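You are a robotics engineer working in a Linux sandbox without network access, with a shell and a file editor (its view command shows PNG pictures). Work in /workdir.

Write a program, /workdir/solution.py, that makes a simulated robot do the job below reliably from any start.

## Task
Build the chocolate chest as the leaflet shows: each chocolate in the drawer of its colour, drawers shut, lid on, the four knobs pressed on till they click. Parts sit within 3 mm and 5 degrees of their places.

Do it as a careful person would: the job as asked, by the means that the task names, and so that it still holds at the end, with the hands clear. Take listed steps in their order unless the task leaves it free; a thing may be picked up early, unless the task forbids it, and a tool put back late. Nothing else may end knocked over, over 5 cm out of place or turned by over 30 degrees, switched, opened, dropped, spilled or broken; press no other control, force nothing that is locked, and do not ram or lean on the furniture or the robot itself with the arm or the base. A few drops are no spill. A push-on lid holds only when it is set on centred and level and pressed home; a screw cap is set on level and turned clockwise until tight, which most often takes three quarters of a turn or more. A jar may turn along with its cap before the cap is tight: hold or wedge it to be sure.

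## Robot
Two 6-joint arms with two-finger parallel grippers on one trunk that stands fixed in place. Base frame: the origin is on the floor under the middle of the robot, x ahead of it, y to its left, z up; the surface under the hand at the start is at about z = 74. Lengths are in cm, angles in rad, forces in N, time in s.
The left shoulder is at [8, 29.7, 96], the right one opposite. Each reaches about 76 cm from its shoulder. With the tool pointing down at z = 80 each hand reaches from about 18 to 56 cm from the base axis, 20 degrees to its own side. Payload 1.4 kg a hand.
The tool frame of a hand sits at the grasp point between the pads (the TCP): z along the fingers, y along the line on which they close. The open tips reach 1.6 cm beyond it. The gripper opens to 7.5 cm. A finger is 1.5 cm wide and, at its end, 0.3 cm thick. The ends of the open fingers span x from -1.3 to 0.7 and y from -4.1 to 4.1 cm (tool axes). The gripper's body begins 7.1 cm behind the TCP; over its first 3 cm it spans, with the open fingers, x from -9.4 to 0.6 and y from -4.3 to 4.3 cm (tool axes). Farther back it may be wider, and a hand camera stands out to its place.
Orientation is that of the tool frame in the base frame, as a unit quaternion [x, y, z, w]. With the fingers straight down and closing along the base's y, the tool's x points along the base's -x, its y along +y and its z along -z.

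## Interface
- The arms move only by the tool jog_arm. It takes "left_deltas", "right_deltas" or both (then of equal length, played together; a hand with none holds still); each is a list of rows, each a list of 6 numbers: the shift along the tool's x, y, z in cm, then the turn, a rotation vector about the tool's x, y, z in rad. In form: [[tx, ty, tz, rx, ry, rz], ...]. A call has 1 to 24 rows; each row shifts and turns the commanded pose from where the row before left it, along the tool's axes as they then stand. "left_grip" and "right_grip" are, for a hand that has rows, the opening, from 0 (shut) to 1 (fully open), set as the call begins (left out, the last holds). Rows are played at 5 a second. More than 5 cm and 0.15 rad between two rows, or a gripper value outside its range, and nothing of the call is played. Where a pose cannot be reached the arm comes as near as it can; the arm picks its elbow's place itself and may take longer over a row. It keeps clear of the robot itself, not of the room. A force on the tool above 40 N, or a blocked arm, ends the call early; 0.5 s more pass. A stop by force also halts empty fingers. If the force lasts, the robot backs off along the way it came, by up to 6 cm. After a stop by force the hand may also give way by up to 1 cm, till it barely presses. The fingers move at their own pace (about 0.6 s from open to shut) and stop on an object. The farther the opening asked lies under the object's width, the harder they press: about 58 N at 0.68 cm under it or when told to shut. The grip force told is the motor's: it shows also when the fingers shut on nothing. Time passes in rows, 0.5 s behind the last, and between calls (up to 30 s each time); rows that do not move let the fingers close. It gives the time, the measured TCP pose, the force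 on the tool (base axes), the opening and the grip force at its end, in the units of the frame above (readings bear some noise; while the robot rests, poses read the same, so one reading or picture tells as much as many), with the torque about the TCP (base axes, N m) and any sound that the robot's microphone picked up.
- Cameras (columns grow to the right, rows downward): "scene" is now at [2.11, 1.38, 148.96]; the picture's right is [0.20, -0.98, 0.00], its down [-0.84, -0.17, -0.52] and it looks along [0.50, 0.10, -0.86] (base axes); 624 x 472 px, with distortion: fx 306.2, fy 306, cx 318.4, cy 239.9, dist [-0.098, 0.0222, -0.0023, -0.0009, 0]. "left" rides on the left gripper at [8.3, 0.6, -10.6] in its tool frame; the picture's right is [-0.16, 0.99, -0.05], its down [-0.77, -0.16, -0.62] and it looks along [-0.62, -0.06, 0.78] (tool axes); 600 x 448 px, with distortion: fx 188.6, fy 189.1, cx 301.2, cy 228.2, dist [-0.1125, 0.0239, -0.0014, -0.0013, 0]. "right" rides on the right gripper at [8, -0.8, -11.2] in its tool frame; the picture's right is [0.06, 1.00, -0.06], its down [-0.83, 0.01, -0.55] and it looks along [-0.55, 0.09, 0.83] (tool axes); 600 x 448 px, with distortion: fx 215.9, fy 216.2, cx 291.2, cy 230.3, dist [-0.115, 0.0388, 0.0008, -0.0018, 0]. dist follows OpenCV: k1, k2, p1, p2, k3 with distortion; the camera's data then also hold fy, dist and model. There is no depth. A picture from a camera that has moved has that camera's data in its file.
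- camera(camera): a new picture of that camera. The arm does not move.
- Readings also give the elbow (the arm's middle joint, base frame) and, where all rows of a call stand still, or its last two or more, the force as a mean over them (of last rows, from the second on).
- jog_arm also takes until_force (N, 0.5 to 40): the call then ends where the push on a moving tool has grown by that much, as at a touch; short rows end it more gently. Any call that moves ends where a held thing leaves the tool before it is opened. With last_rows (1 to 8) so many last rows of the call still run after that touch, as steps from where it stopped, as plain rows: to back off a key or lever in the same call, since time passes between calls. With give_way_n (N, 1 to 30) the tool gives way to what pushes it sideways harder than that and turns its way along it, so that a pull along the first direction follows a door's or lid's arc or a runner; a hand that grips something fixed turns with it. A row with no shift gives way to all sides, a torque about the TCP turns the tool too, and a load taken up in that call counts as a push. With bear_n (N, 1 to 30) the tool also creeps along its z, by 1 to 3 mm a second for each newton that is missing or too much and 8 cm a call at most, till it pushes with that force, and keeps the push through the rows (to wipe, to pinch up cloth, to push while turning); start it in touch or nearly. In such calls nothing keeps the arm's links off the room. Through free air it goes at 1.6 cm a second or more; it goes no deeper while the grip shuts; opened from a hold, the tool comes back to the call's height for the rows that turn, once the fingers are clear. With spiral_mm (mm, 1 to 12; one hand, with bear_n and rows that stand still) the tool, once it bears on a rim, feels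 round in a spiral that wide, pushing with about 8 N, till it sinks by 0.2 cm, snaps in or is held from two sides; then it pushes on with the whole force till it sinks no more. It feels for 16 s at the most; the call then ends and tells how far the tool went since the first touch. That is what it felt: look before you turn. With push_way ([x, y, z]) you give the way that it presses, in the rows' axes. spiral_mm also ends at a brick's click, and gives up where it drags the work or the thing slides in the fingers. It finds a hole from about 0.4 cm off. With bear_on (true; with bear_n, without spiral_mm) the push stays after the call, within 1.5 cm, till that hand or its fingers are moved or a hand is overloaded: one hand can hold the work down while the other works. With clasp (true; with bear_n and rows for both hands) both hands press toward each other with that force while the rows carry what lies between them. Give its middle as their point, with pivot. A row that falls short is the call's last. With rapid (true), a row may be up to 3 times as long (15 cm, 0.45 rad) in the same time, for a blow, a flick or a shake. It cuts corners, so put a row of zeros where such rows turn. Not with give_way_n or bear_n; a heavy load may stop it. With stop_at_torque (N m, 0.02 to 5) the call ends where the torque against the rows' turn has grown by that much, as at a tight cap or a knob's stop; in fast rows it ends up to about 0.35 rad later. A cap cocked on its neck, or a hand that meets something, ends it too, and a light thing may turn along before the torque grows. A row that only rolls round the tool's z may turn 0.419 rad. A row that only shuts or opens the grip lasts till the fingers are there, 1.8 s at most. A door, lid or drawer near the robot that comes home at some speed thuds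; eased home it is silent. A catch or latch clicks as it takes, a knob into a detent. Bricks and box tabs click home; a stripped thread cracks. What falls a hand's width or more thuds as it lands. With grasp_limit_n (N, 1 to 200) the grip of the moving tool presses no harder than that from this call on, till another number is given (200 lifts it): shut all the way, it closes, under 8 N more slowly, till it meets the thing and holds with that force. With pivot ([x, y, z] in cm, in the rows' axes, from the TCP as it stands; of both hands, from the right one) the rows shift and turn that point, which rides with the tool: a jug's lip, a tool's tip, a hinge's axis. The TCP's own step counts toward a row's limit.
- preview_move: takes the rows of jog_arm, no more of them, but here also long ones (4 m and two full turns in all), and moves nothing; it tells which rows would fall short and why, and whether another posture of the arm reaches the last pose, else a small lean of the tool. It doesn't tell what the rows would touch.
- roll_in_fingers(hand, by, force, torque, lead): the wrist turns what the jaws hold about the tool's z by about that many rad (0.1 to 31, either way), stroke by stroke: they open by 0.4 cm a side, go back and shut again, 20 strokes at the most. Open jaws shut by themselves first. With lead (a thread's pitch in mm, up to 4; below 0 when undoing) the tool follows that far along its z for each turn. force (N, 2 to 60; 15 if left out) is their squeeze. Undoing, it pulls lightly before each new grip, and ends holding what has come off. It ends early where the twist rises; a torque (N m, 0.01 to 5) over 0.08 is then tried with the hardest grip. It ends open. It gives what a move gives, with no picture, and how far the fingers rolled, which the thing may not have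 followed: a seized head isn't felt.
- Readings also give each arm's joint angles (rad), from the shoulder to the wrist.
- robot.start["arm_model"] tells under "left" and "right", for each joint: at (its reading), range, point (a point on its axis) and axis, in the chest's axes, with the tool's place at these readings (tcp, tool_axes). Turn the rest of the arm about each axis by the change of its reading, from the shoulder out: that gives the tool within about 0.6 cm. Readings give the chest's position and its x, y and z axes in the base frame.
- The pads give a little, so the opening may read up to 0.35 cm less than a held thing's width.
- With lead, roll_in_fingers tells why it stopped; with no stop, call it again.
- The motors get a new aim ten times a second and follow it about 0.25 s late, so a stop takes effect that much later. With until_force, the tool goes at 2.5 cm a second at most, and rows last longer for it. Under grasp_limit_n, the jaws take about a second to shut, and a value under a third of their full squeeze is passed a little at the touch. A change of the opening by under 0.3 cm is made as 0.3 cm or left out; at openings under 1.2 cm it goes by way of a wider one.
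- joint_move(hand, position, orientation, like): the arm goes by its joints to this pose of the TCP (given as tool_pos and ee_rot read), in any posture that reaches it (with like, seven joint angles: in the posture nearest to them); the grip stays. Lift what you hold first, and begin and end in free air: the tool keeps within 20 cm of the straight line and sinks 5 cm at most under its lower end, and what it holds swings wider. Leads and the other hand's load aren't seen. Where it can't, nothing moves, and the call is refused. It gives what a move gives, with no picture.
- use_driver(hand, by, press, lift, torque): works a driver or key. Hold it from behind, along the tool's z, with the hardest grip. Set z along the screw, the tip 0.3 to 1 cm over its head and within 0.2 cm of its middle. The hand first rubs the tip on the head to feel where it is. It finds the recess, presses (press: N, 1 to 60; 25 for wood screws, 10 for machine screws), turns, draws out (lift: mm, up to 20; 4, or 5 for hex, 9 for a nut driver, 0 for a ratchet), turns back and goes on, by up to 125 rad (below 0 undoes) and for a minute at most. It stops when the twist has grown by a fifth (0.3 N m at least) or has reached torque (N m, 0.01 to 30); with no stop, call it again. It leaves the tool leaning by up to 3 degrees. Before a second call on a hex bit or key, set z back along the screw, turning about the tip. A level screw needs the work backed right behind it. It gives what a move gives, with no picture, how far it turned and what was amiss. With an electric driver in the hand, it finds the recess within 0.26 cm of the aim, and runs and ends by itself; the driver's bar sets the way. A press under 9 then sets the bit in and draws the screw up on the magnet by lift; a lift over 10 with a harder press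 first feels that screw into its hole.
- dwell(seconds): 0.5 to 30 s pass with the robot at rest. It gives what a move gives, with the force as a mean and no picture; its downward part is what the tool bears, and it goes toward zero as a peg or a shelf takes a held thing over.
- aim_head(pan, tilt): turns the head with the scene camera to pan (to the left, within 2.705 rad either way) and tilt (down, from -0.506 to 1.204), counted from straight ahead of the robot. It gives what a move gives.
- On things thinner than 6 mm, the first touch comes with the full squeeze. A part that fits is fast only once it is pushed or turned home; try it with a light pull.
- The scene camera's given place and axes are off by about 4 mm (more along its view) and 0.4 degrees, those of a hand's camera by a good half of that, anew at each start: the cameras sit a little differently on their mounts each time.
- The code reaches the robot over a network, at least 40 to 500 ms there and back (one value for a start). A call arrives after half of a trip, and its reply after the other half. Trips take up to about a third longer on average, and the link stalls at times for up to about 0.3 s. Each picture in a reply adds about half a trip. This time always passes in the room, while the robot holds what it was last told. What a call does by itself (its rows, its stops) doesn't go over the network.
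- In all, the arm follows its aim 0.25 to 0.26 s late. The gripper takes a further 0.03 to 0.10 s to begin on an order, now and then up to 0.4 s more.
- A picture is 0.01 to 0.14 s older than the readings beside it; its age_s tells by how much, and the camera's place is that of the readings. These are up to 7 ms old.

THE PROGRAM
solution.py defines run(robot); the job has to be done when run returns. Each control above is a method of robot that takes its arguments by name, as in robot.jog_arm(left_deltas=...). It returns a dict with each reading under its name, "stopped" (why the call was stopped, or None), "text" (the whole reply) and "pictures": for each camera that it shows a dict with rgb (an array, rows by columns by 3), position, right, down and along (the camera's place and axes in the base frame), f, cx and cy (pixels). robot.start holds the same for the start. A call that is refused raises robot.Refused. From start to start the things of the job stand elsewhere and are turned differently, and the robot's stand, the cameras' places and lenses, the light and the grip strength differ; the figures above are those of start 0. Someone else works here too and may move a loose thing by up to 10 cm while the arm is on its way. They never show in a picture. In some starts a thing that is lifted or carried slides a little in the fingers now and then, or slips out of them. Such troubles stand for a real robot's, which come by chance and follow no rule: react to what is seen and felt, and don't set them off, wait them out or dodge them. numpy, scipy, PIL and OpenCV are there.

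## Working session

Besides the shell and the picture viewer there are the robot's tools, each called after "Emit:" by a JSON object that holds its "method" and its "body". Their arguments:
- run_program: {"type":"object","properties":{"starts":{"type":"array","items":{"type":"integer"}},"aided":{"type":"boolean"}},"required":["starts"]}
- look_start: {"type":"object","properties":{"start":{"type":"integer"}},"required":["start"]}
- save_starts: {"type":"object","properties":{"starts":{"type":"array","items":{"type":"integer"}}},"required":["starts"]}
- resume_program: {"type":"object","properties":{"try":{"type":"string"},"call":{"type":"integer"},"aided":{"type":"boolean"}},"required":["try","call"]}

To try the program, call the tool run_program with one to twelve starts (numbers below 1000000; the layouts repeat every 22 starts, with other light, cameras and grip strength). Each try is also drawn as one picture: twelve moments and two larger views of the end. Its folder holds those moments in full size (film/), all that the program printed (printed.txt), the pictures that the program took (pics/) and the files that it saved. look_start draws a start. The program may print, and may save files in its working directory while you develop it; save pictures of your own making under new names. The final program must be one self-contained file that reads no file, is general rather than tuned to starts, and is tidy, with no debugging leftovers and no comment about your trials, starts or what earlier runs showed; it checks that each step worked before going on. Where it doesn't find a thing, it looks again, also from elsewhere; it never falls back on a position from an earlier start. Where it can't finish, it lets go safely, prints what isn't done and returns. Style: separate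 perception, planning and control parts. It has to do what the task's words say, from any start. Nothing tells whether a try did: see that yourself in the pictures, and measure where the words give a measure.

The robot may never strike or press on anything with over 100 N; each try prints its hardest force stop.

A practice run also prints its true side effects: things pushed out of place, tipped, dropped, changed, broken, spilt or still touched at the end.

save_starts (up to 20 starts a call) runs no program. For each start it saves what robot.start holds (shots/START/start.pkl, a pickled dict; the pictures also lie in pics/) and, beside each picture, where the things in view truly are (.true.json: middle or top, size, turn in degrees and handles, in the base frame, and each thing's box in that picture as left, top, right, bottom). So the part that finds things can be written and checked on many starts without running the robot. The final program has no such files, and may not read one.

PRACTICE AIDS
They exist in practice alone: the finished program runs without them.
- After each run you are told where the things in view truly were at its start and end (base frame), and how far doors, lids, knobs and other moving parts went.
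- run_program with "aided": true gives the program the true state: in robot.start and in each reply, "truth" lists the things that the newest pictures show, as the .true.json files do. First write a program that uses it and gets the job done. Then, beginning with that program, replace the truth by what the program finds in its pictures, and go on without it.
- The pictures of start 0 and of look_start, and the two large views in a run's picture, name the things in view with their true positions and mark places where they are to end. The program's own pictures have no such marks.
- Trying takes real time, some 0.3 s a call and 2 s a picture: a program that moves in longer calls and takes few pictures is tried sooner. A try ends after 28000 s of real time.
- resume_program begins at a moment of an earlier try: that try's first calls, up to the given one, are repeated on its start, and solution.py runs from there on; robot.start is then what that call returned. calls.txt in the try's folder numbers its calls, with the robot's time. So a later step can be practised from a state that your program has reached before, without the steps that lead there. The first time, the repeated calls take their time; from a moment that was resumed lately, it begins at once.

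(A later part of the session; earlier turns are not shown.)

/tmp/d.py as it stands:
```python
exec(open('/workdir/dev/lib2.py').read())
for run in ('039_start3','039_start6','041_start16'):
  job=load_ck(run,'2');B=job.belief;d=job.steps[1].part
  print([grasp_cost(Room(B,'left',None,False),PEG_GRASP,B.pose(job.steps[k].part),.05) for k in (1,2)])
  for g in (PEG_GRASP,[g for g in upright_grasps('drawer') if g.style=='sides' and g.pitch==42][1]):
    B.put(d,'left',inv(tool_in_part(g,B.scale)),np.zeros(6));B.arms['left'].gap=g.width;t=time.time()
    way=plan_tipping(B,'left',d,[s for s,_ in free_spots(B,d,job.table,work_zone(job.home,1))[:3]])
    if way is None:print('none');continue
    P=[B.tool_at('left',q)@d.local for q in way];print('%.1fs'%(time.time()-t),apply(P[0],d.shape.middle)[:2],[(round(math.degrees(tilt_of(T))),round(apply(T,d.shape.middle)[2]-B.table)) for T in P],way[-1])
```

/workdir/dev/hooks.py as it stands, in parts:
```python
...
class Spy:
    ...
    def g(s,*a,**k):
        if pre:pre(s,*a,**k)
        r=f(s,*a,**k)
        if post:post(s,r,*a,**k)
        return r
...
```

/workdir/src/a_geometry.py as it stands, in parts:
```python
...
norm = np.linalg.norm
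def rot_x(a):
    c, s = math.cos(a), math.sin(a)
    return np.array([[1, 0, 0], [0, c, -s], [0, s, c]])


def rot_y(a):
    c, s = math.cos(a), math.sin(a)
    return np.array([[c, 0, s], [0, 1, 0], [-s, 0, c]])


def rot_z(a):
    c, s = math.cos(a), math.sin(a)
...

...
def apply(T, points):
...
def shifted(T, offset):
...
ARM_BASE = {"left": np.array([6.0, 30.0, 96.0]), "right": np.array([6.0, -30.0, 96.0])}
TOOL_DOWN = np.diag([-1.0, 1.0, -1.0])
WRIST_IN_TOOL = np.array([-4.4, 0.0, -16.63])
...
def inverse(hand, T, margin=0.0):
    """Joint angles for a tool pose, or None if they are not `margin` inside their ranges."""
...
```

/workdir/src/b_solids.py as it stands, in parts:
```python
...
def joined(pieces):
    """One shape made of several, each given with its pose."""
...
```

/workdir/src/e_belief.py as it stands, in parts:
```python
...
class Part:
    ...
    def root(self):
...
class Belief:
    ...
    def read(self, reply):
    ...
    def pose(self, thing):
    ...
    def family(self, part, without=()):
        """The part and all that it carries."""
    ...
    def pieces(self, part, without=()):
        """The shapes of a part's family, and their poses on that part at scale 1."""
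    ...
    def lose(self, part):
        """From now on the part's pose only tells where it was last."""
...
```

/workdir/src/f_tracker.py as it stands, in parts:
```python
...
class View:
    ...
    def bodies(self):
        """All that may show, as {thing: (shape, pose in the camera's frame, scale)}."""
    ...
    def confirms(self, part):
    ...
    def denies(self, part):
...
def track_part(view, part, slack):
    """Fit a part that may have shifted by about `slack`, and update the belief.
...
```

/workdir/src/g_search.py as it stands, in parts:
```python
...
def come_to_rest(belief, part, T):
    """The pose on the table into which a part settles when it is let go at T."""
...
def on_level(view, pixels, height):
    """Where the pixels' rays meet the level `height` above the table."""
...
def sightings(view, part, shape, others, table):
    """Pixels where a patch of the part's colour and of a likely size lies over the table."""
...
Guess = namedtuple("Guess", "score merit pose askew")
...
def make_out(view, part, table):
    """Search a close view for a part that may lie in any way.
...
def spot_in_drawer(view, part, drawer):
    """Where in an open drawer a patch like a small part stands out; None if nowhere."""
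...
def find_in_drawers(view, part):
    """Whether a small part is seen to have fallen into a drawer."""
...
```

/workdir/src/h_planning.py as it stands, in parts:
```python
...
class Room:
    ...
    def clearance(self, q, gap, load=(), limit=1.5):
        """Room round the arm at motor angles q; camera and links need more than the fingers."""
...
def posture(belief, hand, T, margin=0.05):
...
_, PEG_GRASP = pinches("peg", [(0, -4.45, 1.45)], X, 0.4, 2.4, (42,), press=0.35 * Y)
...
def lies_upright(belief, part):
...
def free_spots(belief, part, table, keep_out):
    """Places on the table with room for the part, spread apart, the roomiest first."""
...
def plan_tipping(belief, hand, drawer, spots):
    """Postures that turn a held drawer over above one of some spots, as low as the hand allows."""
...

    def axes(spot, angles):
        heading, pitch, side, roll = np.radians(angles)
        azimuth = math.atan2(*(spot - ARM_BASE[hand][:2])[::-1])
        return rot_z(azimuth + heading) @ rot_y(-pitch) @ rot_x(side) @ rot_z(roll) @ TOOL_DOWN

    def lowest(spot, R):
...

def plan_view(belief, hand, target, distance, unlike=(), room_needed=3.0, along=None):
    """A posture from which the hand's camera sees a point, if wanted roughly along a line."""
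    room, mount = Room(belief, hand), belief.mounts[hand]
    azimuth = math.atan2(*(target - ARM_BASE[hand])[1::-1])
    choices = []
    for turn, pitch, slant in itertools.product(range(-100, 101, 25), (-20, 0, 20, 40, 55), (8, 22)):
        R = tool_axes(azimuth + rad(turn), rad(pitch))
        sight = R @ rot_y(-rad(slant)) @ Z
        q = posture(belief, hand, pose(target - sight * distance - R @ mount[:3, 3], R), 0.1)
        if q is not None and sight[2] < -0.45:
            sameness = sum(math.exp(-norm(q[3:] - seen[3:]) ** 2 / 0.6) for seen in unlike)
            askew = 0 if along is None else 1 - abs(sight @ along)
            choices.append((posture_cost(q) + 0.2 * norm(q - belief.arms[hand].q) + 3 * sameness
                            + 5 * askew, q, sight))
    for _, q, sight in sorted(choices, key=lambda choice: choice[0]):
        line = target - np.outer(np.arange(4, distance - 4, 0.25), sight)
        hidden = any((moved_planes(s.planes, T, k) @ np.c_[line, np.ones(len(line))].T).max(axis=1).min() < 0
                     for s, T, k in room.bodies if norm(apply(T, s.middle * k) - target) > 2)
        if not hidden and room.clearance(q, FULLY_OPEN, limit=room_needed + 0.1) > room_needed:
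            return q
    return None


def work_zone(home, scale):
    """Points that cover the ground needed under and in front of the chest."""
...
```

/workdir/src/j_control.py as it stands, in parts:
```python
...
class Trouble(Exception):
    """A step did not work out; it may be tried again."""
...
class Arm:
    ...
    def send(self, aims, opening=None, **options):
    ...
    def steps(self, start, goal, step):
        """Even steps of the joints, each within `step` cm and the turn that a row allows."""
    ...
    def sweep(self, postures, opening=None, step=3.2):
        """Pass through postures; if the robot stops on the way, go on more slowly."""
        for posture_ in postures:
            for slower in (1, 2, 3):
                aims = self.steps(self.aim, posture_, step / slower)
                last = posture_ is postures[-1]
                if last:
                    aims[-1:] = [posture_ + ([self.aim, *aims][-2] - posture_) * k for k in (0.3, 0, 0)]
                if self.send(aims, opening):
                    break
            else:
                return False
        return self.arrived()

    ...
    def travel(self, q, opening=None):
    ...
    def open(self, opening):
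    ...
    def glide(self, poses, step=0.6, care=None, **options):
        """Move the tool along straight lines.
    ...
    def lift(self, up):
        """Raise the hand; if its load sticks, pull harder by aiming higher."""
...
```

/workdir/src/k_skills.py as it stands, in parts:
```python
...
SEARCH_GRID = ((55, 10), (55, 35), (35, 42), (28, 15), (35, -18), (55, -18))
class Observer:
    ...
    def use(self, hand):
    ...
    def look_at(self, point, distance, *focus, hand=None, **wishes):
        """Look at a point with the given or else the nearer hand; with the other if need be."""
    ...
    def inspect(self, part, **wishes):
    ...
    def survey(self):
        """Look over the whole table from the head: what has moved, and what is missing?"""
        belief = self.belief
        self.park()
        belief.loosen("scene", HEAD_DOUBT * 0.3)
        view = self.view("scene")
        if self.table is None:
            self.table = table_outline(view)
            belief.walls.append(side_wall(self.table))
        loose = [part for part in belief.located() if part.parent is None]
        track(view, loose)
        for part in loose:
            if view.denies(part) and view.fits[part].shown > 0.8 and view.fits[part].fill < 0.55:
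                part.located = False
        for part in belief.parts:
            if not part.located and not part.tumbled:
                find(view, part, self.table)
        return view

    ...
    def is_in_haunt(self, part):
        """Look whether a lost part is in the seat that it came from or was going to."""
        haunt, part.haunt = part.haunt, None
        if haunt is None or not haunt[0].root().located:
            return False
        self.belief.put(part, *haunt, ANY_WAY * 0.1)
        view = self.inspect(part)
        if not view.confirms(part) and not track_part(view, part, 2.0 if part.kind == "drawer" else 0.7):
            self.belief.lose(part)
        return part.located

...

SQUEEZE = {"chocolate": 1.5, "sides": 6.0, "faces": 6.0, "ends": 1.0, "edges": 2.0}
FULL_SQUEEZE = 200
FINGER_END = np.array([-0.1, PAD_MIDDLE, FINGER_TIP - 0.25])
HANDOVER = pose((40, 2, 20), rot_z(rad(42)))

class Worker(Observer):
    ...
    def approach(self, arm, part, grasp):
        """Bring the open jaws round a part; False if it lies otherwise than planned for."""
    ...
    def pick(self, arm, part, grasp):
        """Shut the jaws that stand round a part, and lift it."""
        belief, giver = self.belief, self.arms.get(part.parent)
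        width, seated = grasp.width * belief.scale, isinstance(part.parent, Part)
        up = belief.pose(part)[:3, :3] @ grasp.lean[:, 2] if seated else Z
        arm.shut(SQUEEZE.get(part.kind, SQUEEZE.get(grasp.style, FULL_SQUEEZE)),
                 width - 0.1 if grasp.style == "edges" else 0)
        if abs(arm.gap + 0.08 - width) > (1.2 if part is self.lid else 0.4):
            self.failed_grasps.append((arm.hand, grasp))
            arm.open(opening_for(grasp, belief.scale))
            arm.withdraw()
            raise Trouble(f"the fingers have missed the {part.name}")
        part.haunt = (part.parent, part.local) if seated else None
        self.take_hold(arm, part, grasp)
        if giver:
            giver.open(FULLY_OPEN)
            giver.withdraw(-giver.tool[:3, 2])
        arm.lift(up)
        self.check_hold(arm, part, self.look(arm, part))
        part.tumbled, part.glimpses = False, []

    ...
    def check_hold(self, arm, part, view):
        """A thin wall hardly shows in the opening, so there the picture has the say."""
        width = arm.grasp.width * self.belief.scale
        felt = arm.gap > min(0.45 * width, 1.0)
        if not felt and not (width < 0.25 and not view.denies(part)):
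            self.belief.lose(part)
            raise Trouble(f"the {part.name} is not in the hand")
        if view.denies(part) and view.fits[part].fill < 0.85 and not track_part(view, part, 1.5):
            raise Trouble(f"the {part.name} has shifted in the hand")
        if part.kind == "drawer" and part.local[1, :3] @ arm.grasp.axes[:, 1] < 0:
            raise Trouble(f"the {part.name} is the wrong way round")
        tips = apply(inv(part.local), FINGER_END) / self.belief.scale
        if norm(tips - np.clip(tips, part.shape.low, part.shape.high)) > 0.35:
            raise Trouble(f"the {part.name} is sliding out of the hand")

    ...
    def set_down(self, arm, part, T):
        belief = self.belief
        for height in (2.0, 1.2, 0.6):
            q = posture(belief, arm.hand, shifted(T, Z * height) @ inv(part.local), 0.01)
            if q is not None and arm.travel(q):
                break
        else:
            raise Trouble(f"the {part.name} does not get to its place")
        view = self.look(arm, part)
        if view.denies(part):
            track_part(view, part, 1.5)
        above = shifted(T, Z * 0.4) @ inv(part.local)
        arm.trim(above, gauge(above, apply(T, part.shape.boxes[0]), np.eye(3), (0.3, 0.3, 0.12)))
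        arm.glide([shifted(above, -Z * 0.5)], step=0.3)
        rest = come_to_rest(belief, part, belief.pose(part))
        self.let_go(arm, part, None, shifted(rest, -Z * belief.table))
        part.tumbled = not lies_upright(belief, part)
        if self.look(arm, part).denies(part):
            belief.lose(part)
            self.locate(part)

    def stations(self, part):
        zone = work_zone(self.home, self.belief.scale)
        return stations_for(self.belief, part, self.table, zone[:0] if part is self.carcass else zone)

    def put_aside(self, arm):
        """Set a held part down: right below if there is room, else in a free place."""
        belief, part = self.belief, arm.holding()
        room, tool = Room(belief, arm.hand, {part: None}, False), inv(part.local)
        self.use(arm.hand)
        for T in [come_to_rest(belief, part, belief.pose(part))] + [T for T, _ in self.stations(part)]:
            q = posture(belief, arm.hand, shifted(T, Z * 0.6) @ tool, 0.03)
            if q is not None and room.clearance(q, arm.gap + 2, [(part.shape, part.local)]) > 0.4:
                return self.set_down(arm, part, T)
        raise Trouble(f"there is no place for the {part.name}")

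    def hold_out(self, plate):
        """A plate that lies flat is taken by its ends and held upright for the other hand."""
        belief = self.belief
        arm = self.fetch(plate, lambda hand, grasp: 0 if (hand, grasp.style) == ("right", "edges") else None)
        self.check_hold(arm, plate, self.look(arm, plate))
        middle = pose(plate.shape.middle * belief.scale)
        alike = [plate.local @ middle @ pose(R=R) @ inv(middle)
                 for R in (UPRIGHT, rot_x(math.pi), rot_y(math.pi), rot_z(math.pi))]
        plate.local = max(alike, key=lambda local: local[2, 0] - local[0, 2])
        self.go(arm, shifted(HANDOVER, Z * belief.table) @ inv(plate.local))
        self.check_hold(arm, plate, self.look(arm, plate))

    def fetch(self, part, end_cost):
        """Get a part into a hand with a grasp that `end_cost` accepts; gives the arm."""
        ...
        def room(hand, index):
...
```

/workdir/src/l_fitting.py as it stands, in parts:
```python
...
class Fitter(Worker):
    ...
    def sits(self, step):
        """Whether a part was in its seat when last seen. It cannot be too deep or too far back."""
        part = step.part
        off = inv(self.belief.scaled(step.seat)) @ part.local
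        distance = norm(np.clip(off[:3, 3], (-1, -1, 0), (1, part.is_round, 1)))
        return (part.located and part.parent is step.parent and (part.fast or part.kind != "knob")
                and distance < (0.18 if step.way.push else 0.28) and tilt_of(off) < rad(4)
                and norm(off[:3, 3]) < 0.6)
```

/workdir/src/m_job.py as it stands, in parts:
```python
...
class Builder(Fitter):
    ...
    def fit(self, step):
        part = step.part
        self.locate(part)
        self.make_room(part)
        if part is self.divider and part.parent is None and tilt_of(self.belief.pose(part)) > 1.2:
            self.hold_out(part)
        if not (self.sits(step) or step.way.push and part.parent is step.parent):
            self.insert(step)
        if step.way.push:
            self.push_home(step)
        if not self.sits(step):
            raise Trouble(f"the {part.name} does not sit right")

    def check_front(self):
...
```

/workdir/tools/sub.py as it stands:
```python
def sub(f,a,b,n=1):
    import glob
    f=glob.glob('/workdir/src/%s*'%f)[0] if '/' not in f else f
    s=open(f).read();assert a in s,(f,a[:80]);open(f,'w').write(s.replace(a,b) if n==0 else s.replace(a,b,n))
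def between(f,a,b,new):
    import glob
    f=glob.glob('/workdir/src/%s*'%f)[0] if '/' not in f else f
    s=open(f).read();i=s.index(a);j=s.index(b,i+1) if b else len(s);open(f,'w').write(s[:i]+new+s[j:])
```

```bash
cd /workdir && cat > /tmp/e.py <<'EOF'
exec(open('/workdir/tools/sub.py').read())
between('h_','''    def axes(spot, angles):''','''def plan_view(''','''    def lowest(spot, angles):
        pitch, side, roll = np.radians(angles)
        R = rot_y(-pitch) @ rot_x(side) @ rot_z(roll) @ TOOL_DOWN
        span = spot - ARM_BASE[hand][:2]
        aside = (R @ (middle - WRIST_IN_TOOL))[1] / norm(span)
        R = rot_z(math.atan2(span[1], span[0]) - math.asin(np.clip(aside, -1, 1))) @ R
        for height in np.arange(5, 13, 0.7):
            q = inverse(hand, pose(np.append(spot, belief.table + height) - R @ middle, R), 0.02)
            if q is not None and room.clearance(q, belief.arms[hand].gap, load) > 0.9:
                return height + 20 * (R @ drawer.local[:3, 2])[2], q
        return np.inf, None

    for spot, pitch, side in itertools.product(spots, (60, 80, 100), (-1, 1)):
        angles = (0, 0, 0) + np.array([pitch, 85 * side, -pitch * side])
        costs, way = zip(*(lowest(spot, step) for step in np.linspace((40, 0, 0), angles, 9)))
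        if max(costs) < np.inf:
            choices.append((costs[-1], list(way)))
    return min(choices, key=lambda choice: choice[0], default=(0, None))[1]


''')
sub('h_','(0, 0, 0) + np.array([pitch, 85 * side, -pitch * side])','pitch, 85 * side, -pitch * side')
# skills
sub('k_','''        for part in loose:
            if view.denies(part) and view.fits[part].shown > 0.8 and view.fits[part].fill < 0.55:
                part.located = False
''','''        covers = [belief.pose(part) for part in belief.parts
                  if part.tumbled and not part.located and not part.is_round]
        for part in loose:
            if (view.denies(part) and view.fits[part].shown > 0.8 and view.fits[part].fill < 0.55
                    and all(norm((T - belief.pose(part))[:2, 3]) > 12 for T in covers)):
                part.located = False
''')
between('k_','''        view = self.inspect(part)
        if not view.confirms(part) and not track_part''','''# =====''','''        view = self.inspect(part, along=Z if part.kind == "chocolate" else None)
        if view.confirms(part) or track_part(view, part, 2.0 if part.kind == "drawer" else 0.7):
            part.tumbled = part.kind == "chocolate" and spot_in_drawer(view, part, part.parent) is None
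        if part.tumbled:
            self.belief.lose(part)
        return part.located

    def likely_spots(self, part, view):
        """Where to look closely for a part that the head's view has not made out."""
        belief, last = self.belief, self.belief.pose(part)[:2, 3]
        patches = sightings(view, part, joined(belief.pieces(part)), view.bodies().values(), self.table)
        spots = [on_level(view, pixel, 1.0) for pixel in patches]
        if part.is_round and self.lid.parent is None:
            spots += [apply(belief.pose(drawer), 2 * Z) for drawer in self.drawers.values()]
        spots = sorted(spots, key=lambda spot: norm(spot[:2] - last))[:5]
        return spots + [np.append(spot, belief.table + 1) for spot in (*[last] * part.tumbled, *SEARCH_GRID)]

    def locate(self, part):
        """Look for a part till it is found: from the head, then closely from two sides."""
        part = part.root()
        if part.located or self.is_in_haunt(part):
            return
        view = self.survey()
        if part.located:
            return
        for spot in self.likely_spots(part, view):
            part.tumbled = True
            view = self.look_at(spot, 23 + part.shape.radius, along=Z)
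            if find_in_drawers(view, part):
                return
            if make_out(view, part, self.table):
                view = self.inspect(part, hand=view.name, unlike=[self.arms[view.name].q])
                if make_out(view, part, self.table) or not view.denies(part):
                    return
                part.located = False
        raise Trouble(f"the {part.name} is not to be seen")


''')
sub('k_','''SQUEEZE = {"chocolate": 1.5, "sides": 6.0, "faces": 6.0, "ends": 1.0, "edges": 2.0}
FULL_SQUEEZE = 200
''','''FULL_SQUEEZE = 200
SQUEEZE = {"chocolate": 1.5, "knob": FULL_SQUEEZE, "sides": 6.0, "faces": 6.0, "ends": 1.0, "edges": 2.0}
''')
sub('k_','''        arm.lift(up)
''','''        if grasp.style == "peg":
            arm.glide([shifted(arm.tool, belief.pose(part)[:3, :3] @ (0, -8, 0.6))], step=0.5)
        arm.lift(up)
''')
sub('k_','''        if norm(tips - np.clip(tips, part.shape.low, part.shape.high)) > 0.35:''','''        if norm(tips - np.clip(tips, part.shape.low, part.shape.high)) > 0.35 + 0.5 * part.is_round:''')
sub('k_','''        part.tumbled = not lies_upright(belief, part)
''','''        part.tumbled, part.glimpses = not lies_upright(belief, part), [[Guess(1.7, 0, rest, False)]]
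''')
between('k_','''        for T in [come_to_rest(belief, part, belief.pose(part))]''','''    def hold_out''','''        places = [come_to_rest(belief, part, belief.pose(part))] + [T for T, _ in self.stations(part)]
        for fall, T in itertools.product((0, 0.6, 1.2, 2.5), places):
            q = posture(belief, arm.hand, shifted(T, Z * (fall + 0.6)) @ tool, 0.03)
            if q is not None and room.clearance(q, arm.gap + 2, [(part.shape, part.local)]) > 0.4:
                return self.set_down(arm, part, shifted(T, Z * fall))
        raise Trouble(f"there is no place for the {part.name}")

    def empty(self, drawer):
        """The fingers do not get round what lies loose in a drawer, so it is tipped out."""
        belief = self.belief
        if drawer.parent is self.carcass:
            arm = self.use("left")
            if not self.approach(arm, drawer, PEG_GRASP):
                return
            self.pick(arm, drawer, PEG_GRASP)
        else:
            arm = self.fetch(drawer, lambda _, g: 0 if (g.style, g.pitch) == ("sides", 42) else None)
        spots = free_spots(belief, drawer, self.table, work_zone(self.home, belief.scale))
        way = plan_tipping(belief, arm.hand, drawer, [spot for spot, _ in spots[:4]])
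        if way is None or not (arm.travel(way[0]) and arm.sweep(way[1:])):
            raise Trouble(f"the {drawer.name} cannot be tipped")
        shaken = way[-1] + np.eye(6)[0] * 0.06 * -np.sign(way[-1][4])
        arm.sweep([shaken, way[-1]] * 4, step=4.5)
        for part in belief.family(drawer)[1:]:
            belief.lose(part)
        arm.sweep([q - np.eye(6)[1] * 0.06 for q in way[::-1]])
        self.survey()
        self.put_aside(arm)

''')
sub('k_','''            self.locate(part)
            holder =''','''            self.locate(part)
            if part.tumbled and part.parent in self.drawers.values() and not part.haunt:
                self.empty(part.parent)
                raise Trouble(f"the {part.name} had fallen into a drawer")
            holder =''')
sub('k_',' and not part.haunt:',':')
sub('l_','''        return (part.located and part.parent is step.parent and (part.fast or part.kind != "knob")
''','''        return (part.located and part.parent is step.parent and not part.tumbled
                and (part.fast or part.kind != "knob")
''')
sub('m_','''        part = step.part
        self.locate(part)
''','''        part = step.part
        for earlier in self.steps[:[s.part for s in self.steps].index(part)]:
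            if earlier.part.parent is not earlier.parent:
                self.fit(earlier)
        self.locate(part)
''')
sub('m_','''        if not self.sits(step):
            raise Trouble(f"the {part.name} does not sit''','''        if not self.sits(step):
            part.tumbled = part.kind == "chocolate"
            raise Trouble(f"the {part.name} does not sit''')
sub('j_','''        for posture_ in postures:
            for slower in (1, 2, 3):
                aims = self.steps(self.aim, posture_, step / slower)
                last = posture_ is postures[-1]
                if last:
''','''        for number, posture_ in enumerate(postures, 1):
            for slower in (1, 2, 3):
                aims = self.steps(self.aim, posture_, step / slower)
                if number == len(postures):
''')
sub('k_','''        arm.sweep([shaken, way[-1]] * 4, step=4.5)
''','''        arm.send((arm.steps(way[-1], shaken, 4.5) + arm.steps(shaken, way[-1], 4.5)) * 6)
''')
EOF
python3 /tmp/e.py; python3 /tmp/d.py | cut -c1-170
```

```text
[np.float64(1.528261537722011), np.float64(1.5181983748479562)]
0.4s [52.21 16.67] [(5, 4), (14, 4), (29, 5), (43, 7), (55, 8), (67, 8), (76, 8), (84, 7), (91, 9)] [ 0.13  1.08  0.29 -2.77 -1.48  1.4 ]
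0.4s [52.21 16.68] [(5, 4), (14, 4), (29, 5), (43, 6), (55, 6), (67, 7), (76, 8), (84, 8), (91, 8)] [ 0.11  1.14  0.19 -2.72 -1.48  1.4 ]
[np.float64(1.1935210490977701), np.float64(1.1949553679789027)]
0.9s [ 52.58 -10.03] [(1, 7), (14, 8), (26, 9), (38, 10), (50, 11), (61, 12), (71, 12), (80, 12), (88, 7)] [-0.38  1.51 -0.78 -1.78 -1.48  1.05]
0.8s [52.57 18.06] [(1, 5), (14, 5), (27, 6), (39, 6), (50, 7), (61, 8), (71, 8), (80, 9), (88, 10)] [ 0.17  1.03  0.23 -2.3  -1.48  1.05]
[np.float64(1.308272663186985), np.float64(1.3088730282327254)]
0.6s [50.26 25.26] [(3, 4), (14, 4), (28, 4), (42, 4), (55, 5), (66, 5), (75, 6), (83, 7), (89, 8)] [-0.61  1.09  0.47 -2.96  1.48 -1.4 ]
0.7s [50.25 25.2 ] [(3, 4), (14, 4), (26, 4), (39, 4), (51, 4), (62, 5), (72, 5), (82, 6), (90, 7)] [ 0.31  1.05  0.37 -2.46 -1.48  1.05]
```

```bash
cd /workdir && wc -l src/*.py && grep -n "def plan_tipping" -A60 src/h_planning.py && cat /tmp/d.py
```

```text
   211 src/a_geometry.py
    98 src/b_solids.py
   128 src/c_models.py
   254 src/d_picture.py
   218 src/e_belief.py
   275 src/f_tracker.py
   314 src/g_search.py
   397 src/h_planning.py
   125 src/i_ways.py
   260 src/j_control.py
   371 src/k_skills.py
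   175 src/l_fitting.py
   148 src/m_job.py
  2974 total
321:def plan_tipping(belief, hand, drawer, spots):
322-    """Postures that turn a held drawer over above one of some spots, as low as the hand allows."""
323-    room, load = Room(belief, hand, {drawer: None}, False), [(drawer.shape, drawer.local)]
324-    middle, choices = apply(drawer.local, drawer.shape.middle), []
325-
326-    def lowest(spot, angles):
327-        pitch, side, roll = np.radians(angles)
328-        R = rot_y(-pitch) @ rot_x(side) @ rot_z(roll) @ TOOL_DOWN
329-        span = spot - ARM_BASE[hand][:2]
330-        aside = (R @ (middle - WRIST_IN_TOOL))[1] / norm(span)
331-        R = rot_z(math.atan2(span[1], span[0]) - math.asin(np.clip(aside, -1, 1))) @ R
332-        for height in np.arange(5, 13, 0.7):
333-            q = inverse(hand, pose(np.append(spot, belief.table + height) - R @ middle, R), 0.02)
334-            if q is not None and room.clearance(q, belief.arms[hand].gap, load) > 0.9:
335-                return height + 20 * (R @ drawer.local[:3, 2])[2], q
336-        return np.inf, None
337-
338-    for spot, pitch, side in itertools.product(spots, (60, 80, 100), (-1, 1)):
339-        angles = pitch, 85 * side, -pitch * side
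340-        costs, way = zip(*(lowest(spot, step) for step in np.linspace((40, 0, 0), angles, 9)))
341-        if max(costs) < np.inf:
342-            choices.append((costs[-1], list(way)))
343-    return min(choices, key=lambda choice: choice[0], default=(0, None))[1]
344-
345-
346-def plan_view(belief, hand, target, distance, unlike=(), room_needed=3.0, along=None):
347-    """A posture from which the hand's camera sees a point, if wanted roughly along a line."""
348-    room, mount = Room(belief, hand), belief.mounts[hand]
349-    azimuth = math.atan2(*(target - ARM_BASE[hand])[1::-1])
350-    choices = []
351-    for turn, pitch, slant in itertools.product(range(-100, 101, 25), (-20, 0, 20, 40, 55), (8, 22)):
352-        R = tool_axes(azimuth + rad(turn), rad(pitch))
353-        sight = R @ rot_y(-rad(slant)) @ Z
354-        q = posture(belief, hand, pose(target - sight * distance - R @ mount[:3, 3], R), 0.1)
355-        if q is not None and sight[2] < -0.45:
356-            sameness = sum(math.exp(-norm(q[3:] - seen[3:]) ** 2 / 0.6) for seen in unlike)
357-            askew = 0 if along is None else 1 - abs(sight @ along)
358-            choices.append((posture_cost(q) + 0.2 * norm(q - belief.arms[hand].q) + 3 * sameness
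359-                            + 5 * askew, q, sight))
360-    for _, q, sight in sorted(choices, key=lambda choice: choice[0]):
361-        line = target - np.outer(np.arange(4, distance - 4, 0.25), sight)
362-        hidden = any((moved_planes(s.planes, T, k) @ np.c_[line, np.ones(len(line))].T).max(axis=1).min() < 0
363-                     for s, T, k in room.bodies if norm(apply(T, s.middle * k) - target) > 2)
364-        if not hidden and room.clearance(q, FULLY_OPEN, limit=room_needed + 0.1) > room_needed:
365-            return q
366-    return None
367-
368-
369-def work_zone(home, scale):
370-    """Points that cover the ground needed under and in front of the chest."""
371-    spots = np.mgrid[-8.25:8.3:1.5, -13:5.1:1, 0:1].reshape(3, -1).T
372-    return apply(home, spots * scale)[:, :2]
373-
374-
375-def footprint(belief, part):
376-    return apply(belief.pose(part), part.shape.skin[::7] * belief.scale)[:, :2]
377-
378-
379-def in_the_way(belief, carcass, home, margin=2.0):
380-    zone = work_zone(home, belief.scale)
381-    return [part for part in belief.located() if part is not carcass and part.parent is None
exec(open('/workdir/dev/lib2.py').read())
for run in ('039_start3','039_start6','041_start16'):
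  job=load_ck(run,'2');B=job.belief;d=job.steps[1].part
  print([grasp_cost(Room(B,'left',None,False),PEG_GRASP,B.pose(job.steps[k].part),.05) for k in (1,2)])
  for g in (PEG_GRASP,[g for g in upright_grasps('drawer') if g.style=='sides' and g.pitch==42][1]):
    B.put(d,'left',inv(tool_in_part(g,B.scale)),np.zeros(6));B.arms['left'].gap=g.width;t=time.time()
    way=plan_tipping(B,'left',d,[s for s,_ in free_spots(B,d,job.table,work_zone(job.home,1))[:3]])
    if way is None:print('none');continue
    P=[B.tool_at('left',q)@d.local for q in way];print('%.1fs'%(time.time()-t),apply(P[0],d.shape.middle)[:2],[(round(math.degrees(tilt_of(T))),round(apply(T,d.shape.middle)[2]-B.table)) for T in P],way[-1])
```

```bash
cd /workdir && cat src/k_skills.py
```

```text
# =============================================================================
# Skills 1: looking and searching
# =============================================================================

OVERVIEW = dict(pan=0.25, tilt=0.95)
SEARCH_GRID = ((55, 10), (55, 35), (35, 42), (28, 15), (35, -18), (55, -18))


class Observer:
    def __init__(self, robot):
        self.link, self.belief = Link(robot), Belief(robot.start)
        self.lenses = {hand: Lens(robot.start["pictures"][hand]) for hand in HANDS}
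        self.arms = {hand: Arm(self.link, self.belief, hand) for hand in HANDS}
        add = self.belief.add_part
        self.carcass, self.lid, self.shelf = add("carcass"), add("lid"), add("shelf")
        self.drawers = {flavour: add("drawer", flavour) for flavour in FLAVOURS}
        self.stand, self.divider = add("stand"), add("divider")
        self.chocolates = {flavour: add("chocolate", flavour) for flavour in FLAVOURS}
        self.knobs = [add("knob") for _ in BAYS]
        self.belief.put(self.divider, self.stand, pose(Z * STAND_FLOOR), np.zeros(6))
        self.table = None

    def park(self, hands=HANDS):
        for hand in hands:
            if abs(self.arms[hand].q - PARKED[hand]).max() > 0.1:
                self.arms[hand].travel(PARKED[hand])

    def use(self, hand):
        self.park([other(hand)])
        return self.arms[hand]

    def view(self, camera):
        shot = self.link.call("camera", camera=camera)["pictures"][camera]
        if camera not in self.lenses:
            self.lenses[camera] = Lens(shot)
        return View(self.belief, camera, self.lenses[camera], shot)

    def look(self, arm, *focus):
        view = self.view(arm.hand)
        track(view, focus)
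        return view

    def look_at(self, point, distance, *focus, hand=None, **wishes):
        """Look at a point with the given or else the nearer hand; with the other if need be."""
        first = hand or min(HANDS, key=lambda name: norm(point - ARM_BASE[name]))
        for name in (first, other(first)):
            arm = self.use(name)
            q = plan_view(self.belief, name, point, distance, room_needed=1.5, **wishes)
            if q is not None and not arm.holding() and arm.travel(q, FULLY_OPEN):
                break
        return self.look(arm, *focus)

    def inspect(self, part, **wishes):
        middle = apply(self.belief.pose(part), part.shape.middle)
        return self.look_at(middle, 19 + part.shape.radius, part, part.root(), **wishes)

    def survey(self):
        """Look over the whole table from the head: what has moved, and what is missing?"""
        belief = self.belief
        self.park()
        belief.loosen("scene", HEAD_DOUBT * 0.3)
        view = self.view("scene")
        if self.table is None:
            self.table = table_outline(view)
            belief.walls.append(side_wall(self.table))
        loose = [part for part in belief.located() if part.parent is None]
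        track(view, loose)
        covers = [belief.pose(part) for part in belief.parts
                  if part.tumbled and not part.located and not part.is_round]
        for part in loose:
            if (view.denies(part) and view.fits[part].shown > 0.8 and view.fits[part].fill < 0.55
                    and all(norm((T - belief.pose(part))[:2, 3]) > 12 for T in covers)):
                part.located = False
        for part in belief.parts:
            if not part.located and not part.tumbled:
                find(view, part, self.table)
        return view

    def calibrate(self, arm):
        """Look at the large parts from unlike postures, which shows the arm's own errors."""
        belief, seen = self.belief, []
        ahead = np.array([42, ARM_BASE[arm.hand][1] / 2])
        targets = sorted((part for part in belief.located() if part.shape.radius > 4),
                         key=lambda part: norm(belief.pose(part)[:2, 3] - ahead) - 4 * part.shape.radius)
        for distance, room_needed in ((30, 7), (26, 5), (22, 3.5), (20, 3), (20, 3)):
            for part in targets:
                middle = apply(belief.pose(part), Z * part.shape.high[2] * 0.8)
                q = plan_view(belief, arm.hand, middle, distance, seen, room_needed)
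                if q is not None:
                    seen.append(q)
                    arm.travel(q, FULLY_OPEN)
                    view = self.view(arm.hand)
                    track_fingers(view)
                    track(view)
                    break

    def is_in_haunt(self, part):
        """Look whether a lost part is in the seat that it came from or was going to."""
        haunt, part.haunt = part.haunt, None
        if haunt is None or not haunt[0].root().located:
            return False
        self.belief.put(part, *haunt, ANY_WAY * 0.1)
        view = self.inspect(part, along=Z if part.kind == "chocolate" else None)
        if view.confirms(part) or track_part(view, part, 2.0 if part.kind == "drawer" else 0.7):
            part.tumbled = part.kind == "chocolate" and spot_in_drawer(view, part, part.parent) is None
        if part.tumbled:
            self.belief.lose(part)
        return part.located

    def likely_spots(self, part, view):
        """Where to look closely for a part that the head's view has not made out."""
        belief, last = self.belief, self.belief.pose(part)[:2, 3]
        patches = sightings(view, part, joined(belief.pieces(part)), view.bodies().values(), self.table)
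        spots = [on_level(view, pixel, 1.0) for pixel in patches]
        if part.is_round and self.lid.parent is None:
            spots += [apply(belief.pose(drawer), 2 * Z) for drawer in self.drawers.values()]
        spots = sorted(spots, key=lambda spot: norm(spot[:2] - last))[:5]
        return spots + [np.append(spot, belief.table + 1) for spot in (*[last] * part.tumbled, *SEARCH_GRID)]

    def locate(self, part):
        """Look for a part till it is found: from the head, then closely from two sides."""
        part = part.root()
        if part.located or self.is_in_haunt(part):
            return
        view = self.survey()
        if part.located:
            return
        for spot in self.likely_spots(part, view):
            part.tumbled = True
            view = self.look_at(spot, 23 + part.shape.radius, along=Z)
            if find_in_drawers(view, part):
                return
            if make_out(view, part, self.table):
                view = self.inspect(part, hand=view.name, unlike=[self.arms[view.name].q])
                if make_out(view, part, self.table) or not view.denies(part):
                    return
                part.located = False
        raise Trouble(f"the {part.name} is not to be seen")


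# =============================================================================
# Skills 2: picking up, setting down and changing the grasp
# =============================================================================

FULL_SQUEEZE = 200
SQUEEZE = {"chocolate": 1.5, "knob": FULL_SQUEEZE, "sides": 6.0, "faces": 6.0, "ends": 1.0, "edges": 2.0}
FINGER_END = np.array([-0.1, PAD_MIDDLE, FINGER_TIP - 0.25])
HANDOVER = pose((40, 2, 20), rot_z(rad(42)))


class Worker(Observer):
    def __init__(self, robot):
        super().__init__(robot)
        self.home, self.failed_grasps = None, []

    def go(self, arm, tool, opening=None):
        q = posture(self.belief, arm.hand, tool, 0.0)
        if q is None or not arm.travel(q, opening):
            raise Trouble(f"the {arm.hand} hand does not get to its place")

    def make_sure_of(self, arm, part):
        """Look at a part that is about to be grasped."""
        sought = self.stand if part.parent is self.stand else part
        view = self.look(arm, sought, sought.root())
        if sought.parent is None and (view.confirms(sought) or view.denies(sought)):
            if sought.tumbled or view.fits[sought].merit < 1.35:
                make_out(view, sought, self.table)
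        if view.denies(sought) and sought.parent not in HANDS:
            self.belief.lose(sought)
            raise Trouble(f"the {part.name} is not where it was")

    def approach(self, arm, part, grasp):
        """Bring the open jaws round a part; False if it lies otherwise than planned for."""
        belief, planned = self.belief, self.belief.pose(part)

        def target():
            return belief.pose(part) @ tool_in_part(grasp, belief.scale)

        for distance in (7, 2.5):
            q = posture(belief, arm.hand, backed_off(target(), distance), 0.01)
            if q is not None:
                arm.travel(q, opening_for(grasp, belief.scale))
                self.make_sure_of(arm, part)
                if (np.array(separation(planned, belief.pose(part))) > (1.5, 0.25)).any():
                    return False
        if separation(arm.tool, target())[0] > 5 or not any(
                arm.trim(target(), tool_gauge(target(), tolerance)) for tolerance in (0.15, 0.35)):
            self.failed_grasps.append((arm.hand, grasp))
            arm.withdraw()
            raise Trouble(f"the hand does not get to the {part.name}")
        if grasp.press is not None:
            arm.glide([shifted(target(), belief.pose(part)[:3, :3] @ grasp.press)], step=0.2)
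        return True

    def pick(self, arm, part, grasp):
        """Shut the jaws that stand round a part, and lift it."""
        belief, giver = self.belief, self.arms.get(part.parent)
        width, seated = grasp.width * belief.scale, isinstance(part.parent, Part)
        up = belief.pose(part)[:3, :3] @ grasp.lean[:, 2] if seated else Z
        arm.shut(SQUEEZE.get(part.kind, SQUEEZE.get(grasp.style, FULL_SQUEEZE)),
                 width - 0.1 if grasp.style == "edges" else 0)
        if abs(arm.gap + 0.08 - width) > (1.2 if part is self.lid else 0.4):
            self.failed_grasps.append((arm.hand, grasp))
            arm.open(opening_for(grasp, belief.scale))
            arm.withdraw()
            raise Trouble(f"the fingers have missed the {part.name}")
        part.haunt = (part.parent, part.local) if seated else None
        self.take_hold(arm, part, grasp)
        if giver:
            giver.open(FULLY_OPEN)
            giver.withdraw(-giver.tool[:3, 2])
        if grasp.style == "peg":
            arm.glide([shifted(arm.tool, belief.pose(part)[:3, :3] @ (0, -8, 0.6))], step=0.5)
        arm.lift(up)
        self.check_hold(arm, part, self.look(arm, part))
        part.tumbled, part.glimpses = False, []

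    def take_hold(self, arm, part, grasp):
        """The pads centre the part and lay its faces flat against them."""
        belief = self.belief
        belief.attach(part, arm.hand)
        belief.loosen(part, (0.06, 0.3, 0.06, 0.08, 0.02, 0.08))
        R = part.local[:3, :3]
        lever, closing = R @ grasp.point * belief.scale, R @ grasp.axes[:, 1]
        J = np.array([[*Y, *np.cross(lever, Y)], [0, 0, 0, *X], [0, 0, 0, *Z]])
        error = np.r_[PAD_MIDDLE - part.local[1, 3] - lever[1], np.cross(closing, Y)[::2]]
        flat = 0.025 if grasp.style in ("round", "ends", "edges") else 0.005
        information = np.diag(np.array([0.04, flat, flat]) ** -2)
        belief.update(belief.columns(part, J), information, information @ error)
        arm.grasp = settled(grasp)

    def check_hold(self, arm, part, view):
        """A thin wall hardly shows in the opening, so there the picture has the say."""
        width = arm.grasp.width * self.belief.scale
        felt = arm.gap > min(0.45 * width, 1.0)
        if not felt and not (width < 0.25 and not view.denies(part)):
            self.belief.lose(part)
            raise Trouble(f"the {part.name} is not in the hand")
        if view.denies(part) and view.fits[part].fill < 0.85 and not track_part(view, part, 1.5):
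            raise Trouble(f"the {part.name} has shifted in the hand")
        if part.kind == "drawer" and part.local[1, :3] @ arm.grasp.axes[:, 1] < 0:
            raise Trouble(f"the {part.name} is the wrong way round")
        tips = apply(inv(part.local), FINGER_END) / self.belief.scale
        if norm(tips - np.clip(tips, part.shape.low, part.shape.high)) > 0.35 + 0.5 * part.is_round:
            raise Trouble(f"the {part.name} is sliding out of the hand")

    def let_go(self, arm, part, parent, local, spare=None, way=None):
        self.belief.put(part, parent, local, (ON_TABLE if parent is None else ANY_WAY) * 0.12)
        arm.open(max(arm.gap, 0) + (spare or arm.grasp.spare))
        arm.withdraw(way)

    def set_down(self, arm, part, T):
        belief = self.belief
        for height in (2.0, 1.2, 0.6):
            q = posture(belief, arm.hand, shifted(T, Z * height) @ inv(part.local), 0.01)
            if q is not None and arm.travel(q):
                break
        else:
            raise Trouble(f"the {part.name} does not get to its place")
        view = self.look(arm, part)
        if view.denies(part):
            track_part(view, part, 1.5)
        above = shifted(T, Z * 0.4) @ inv(part.local)
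        arm.trim(above, gauge(above, apply(T, part.shape.boxes[0]), np.eye(3), (0.3, 0.3, 0.12)))
        arm.glide([shifted(above, -Z * 0.5)], step=0.3)
        rest = come_to_rest(belief, part, belief.pose(part))
        self.let_go(arm, part, None, shifted(rest, -Z * belief.table))
        part.tumbled, part.glimpses = not lies_upright(belief, part), [[Guess(1.7, 0, rest, False)]]
        if self.look(arm, part).denies(part):
            belief.lose(part)
            self.locate(part)

    def stations(self, part):
        zone = work_zone(self.home, self.belief.scale)
        return stations_for(self.belief, part, self.table, zone[:0] if part is self.carcass else zone)

    def put_aside(self, arm):
        """Set a held part down: right below if there is room, else in a free place."""
        belief, part = self.belief, arm.holding()
        room, tool = Room(belief, arm.hand, {part: None}, False), inv(part.local)
        self.use(arm.hand)
        places = [come_to_rest(belief, part, belief.pose(part))] + [T for T, _ in self.stations(part)]
        for fall, T in itertools.product((0, 0.6, 1.2, 2.5), places):
            q = posture(belief, arm.hand, shifted(T, Z * (fall + 0.6)) @ tool, 0.03)
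            if q is not None and room.clearance(q, arm.gap + 2, [(part.shape, part.local)]) > 0.4:
                return self.set_down(arm, part, shifted(T, Z * fall))
        raise Trouble(f"there is no place for the {part.name}")

    def empty(self, drawer):
        """The fingers do not get round what lies loose in a drawer, so it is tipped out."""
        belief = self.belief
        if drawer.parent is self.carcass:
            arm = self.use("left")
            if not self.approach(arm, drawer, PEG_GRASP):
                return
            self.pick(arm, drawer, PEG_GRASP)
        else:
            arm = self.fetch(drawer, lambda _, g: 0 if (g.style, g.pitch) == ("sides", 42) else None)
        spots = free_spots(belief, drawer, self.table, work_zone(self.home, belief.scale))
        way = plan_tipping(belief, arm.hand, drawer, [spot for spot, _ in spots[:4]])
        if way is None or not (arm.travel(way[0]) and arm.sweep(way[1:])):
            raise Trouble(f"the {drawer.name} cannot be tipped")
        shaken = way[-1] + np.eye(6)[0] * 0.06 * -np.sign(way[-1][4])
        arm.send((arm.steps(way[-1], shaken, 4.5) + arm.steps(shaken, way[-1], 4.5)) * 6)
        for part in belief.family(drawer)[1:]:
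            belief.lose(part)
        arm.sweep([q - np.eye(6)[1] * 0.06 for q in way[::-1]])
        self.survey()
        self.put_aside(arm)

    def hold_out(self, plate):
        """A plate that lies flat is taken by its ends and held upright for the other hand."""
        belief = self.belief
        arm = self.fetch(plate, lambda hand, grasp: 0 if (hand, grasp.style) == ("right", "edges") else None)
        self.check_hold(arm, plate, self.look(arm, plate))
        middle = pose(plate.shape.middle * belief.scale)
        alike = [plate.local @ middle @ pose(R=R) @ inv(middle)
                 for R in (UPRIGHT, rot_x(math.pi), rot_y(math.pi), rot_z(math.pi))]
        plate.local = max(alike, key=lambda local: local[2, 0] - local[0, 2])
        self.go(arm, shifted(HANDOVER, Z * belief.table) @ inv(plate.local))
        self.check_hold(arm, plate, self.look(arm, plate))

    def fetch(self, part, end_cost):
        """Get a part into a hand with a grasp that `end_cost` accepts; gives the arm."""
        belief = self.belief
        for _ in range(9):
            self.locate(part)
            if part.tumbled and part.parent in self.drawers.values():
                self.empty(part.parent)
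                raise Trouble(f"the {part.name} had fallen into a drawer")
            holder = self.arms.get(part.parent)
            if holder and end_cost(holder.hand, holder.grasp) is not None:
                return self.use(holder.hand)
            if holder and part is not self.divider:
                self.put_aside(holder)
                continue
            if part.kind == "drawer" and part.facing < FACING_SURE and lies_upright(belief, part):
                self.inspect(part, along=belief.pose(part)[:3, 1])
            stands = part is not self.divider or not lies_upright(belief, part)
            hands = [hand for hand in HANDS if not self.arms[hand].holding()]
            leg = plan_pick(belief, part, hands, end_cost, self.stations(part) if stands else [],
                                self.failed_grasps)
            if leg is None:
                if part.parent is None:
                    belief.lose(part)
                raise Trouble(f"there is no way to grasp the {part.name}")
            hand, grasp, station = leg
            arm = self.arms[hand] if holder else self.use(hand)
            if self.approach(arm, part, grasp):
                self.pick(arm, part, grasp)
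                if station is not None:
                    self.set_down(self.use(hand), part, station)
        raise Trouble(f"the {part.name} does not come to hand")

    def move(self, part, places):
        """Move a part over the table to the first of some places (pose, cost) that it can go to."""
        @lru_cache(maxsize=None)
        def room(hand, index):
            return Room(self.belief, hand, {part: places[index][0]}, False)

        def best_place(hand, grasp):
            for index, (T, toll) in enumerate(places):
                cost = grasp_cost(room(hand, index), grasp, T, 0.05 if part.parent == hand else 0.12)
                if cost is not None:
                    return cost + toll, T
            return None, None

        arm = self.fetch(part, lambda hand, grasp: best_place(hand, grasp)[0])
        self.set_down(arm, part, best_place(arm.hand, arm.grasp)[1])
```

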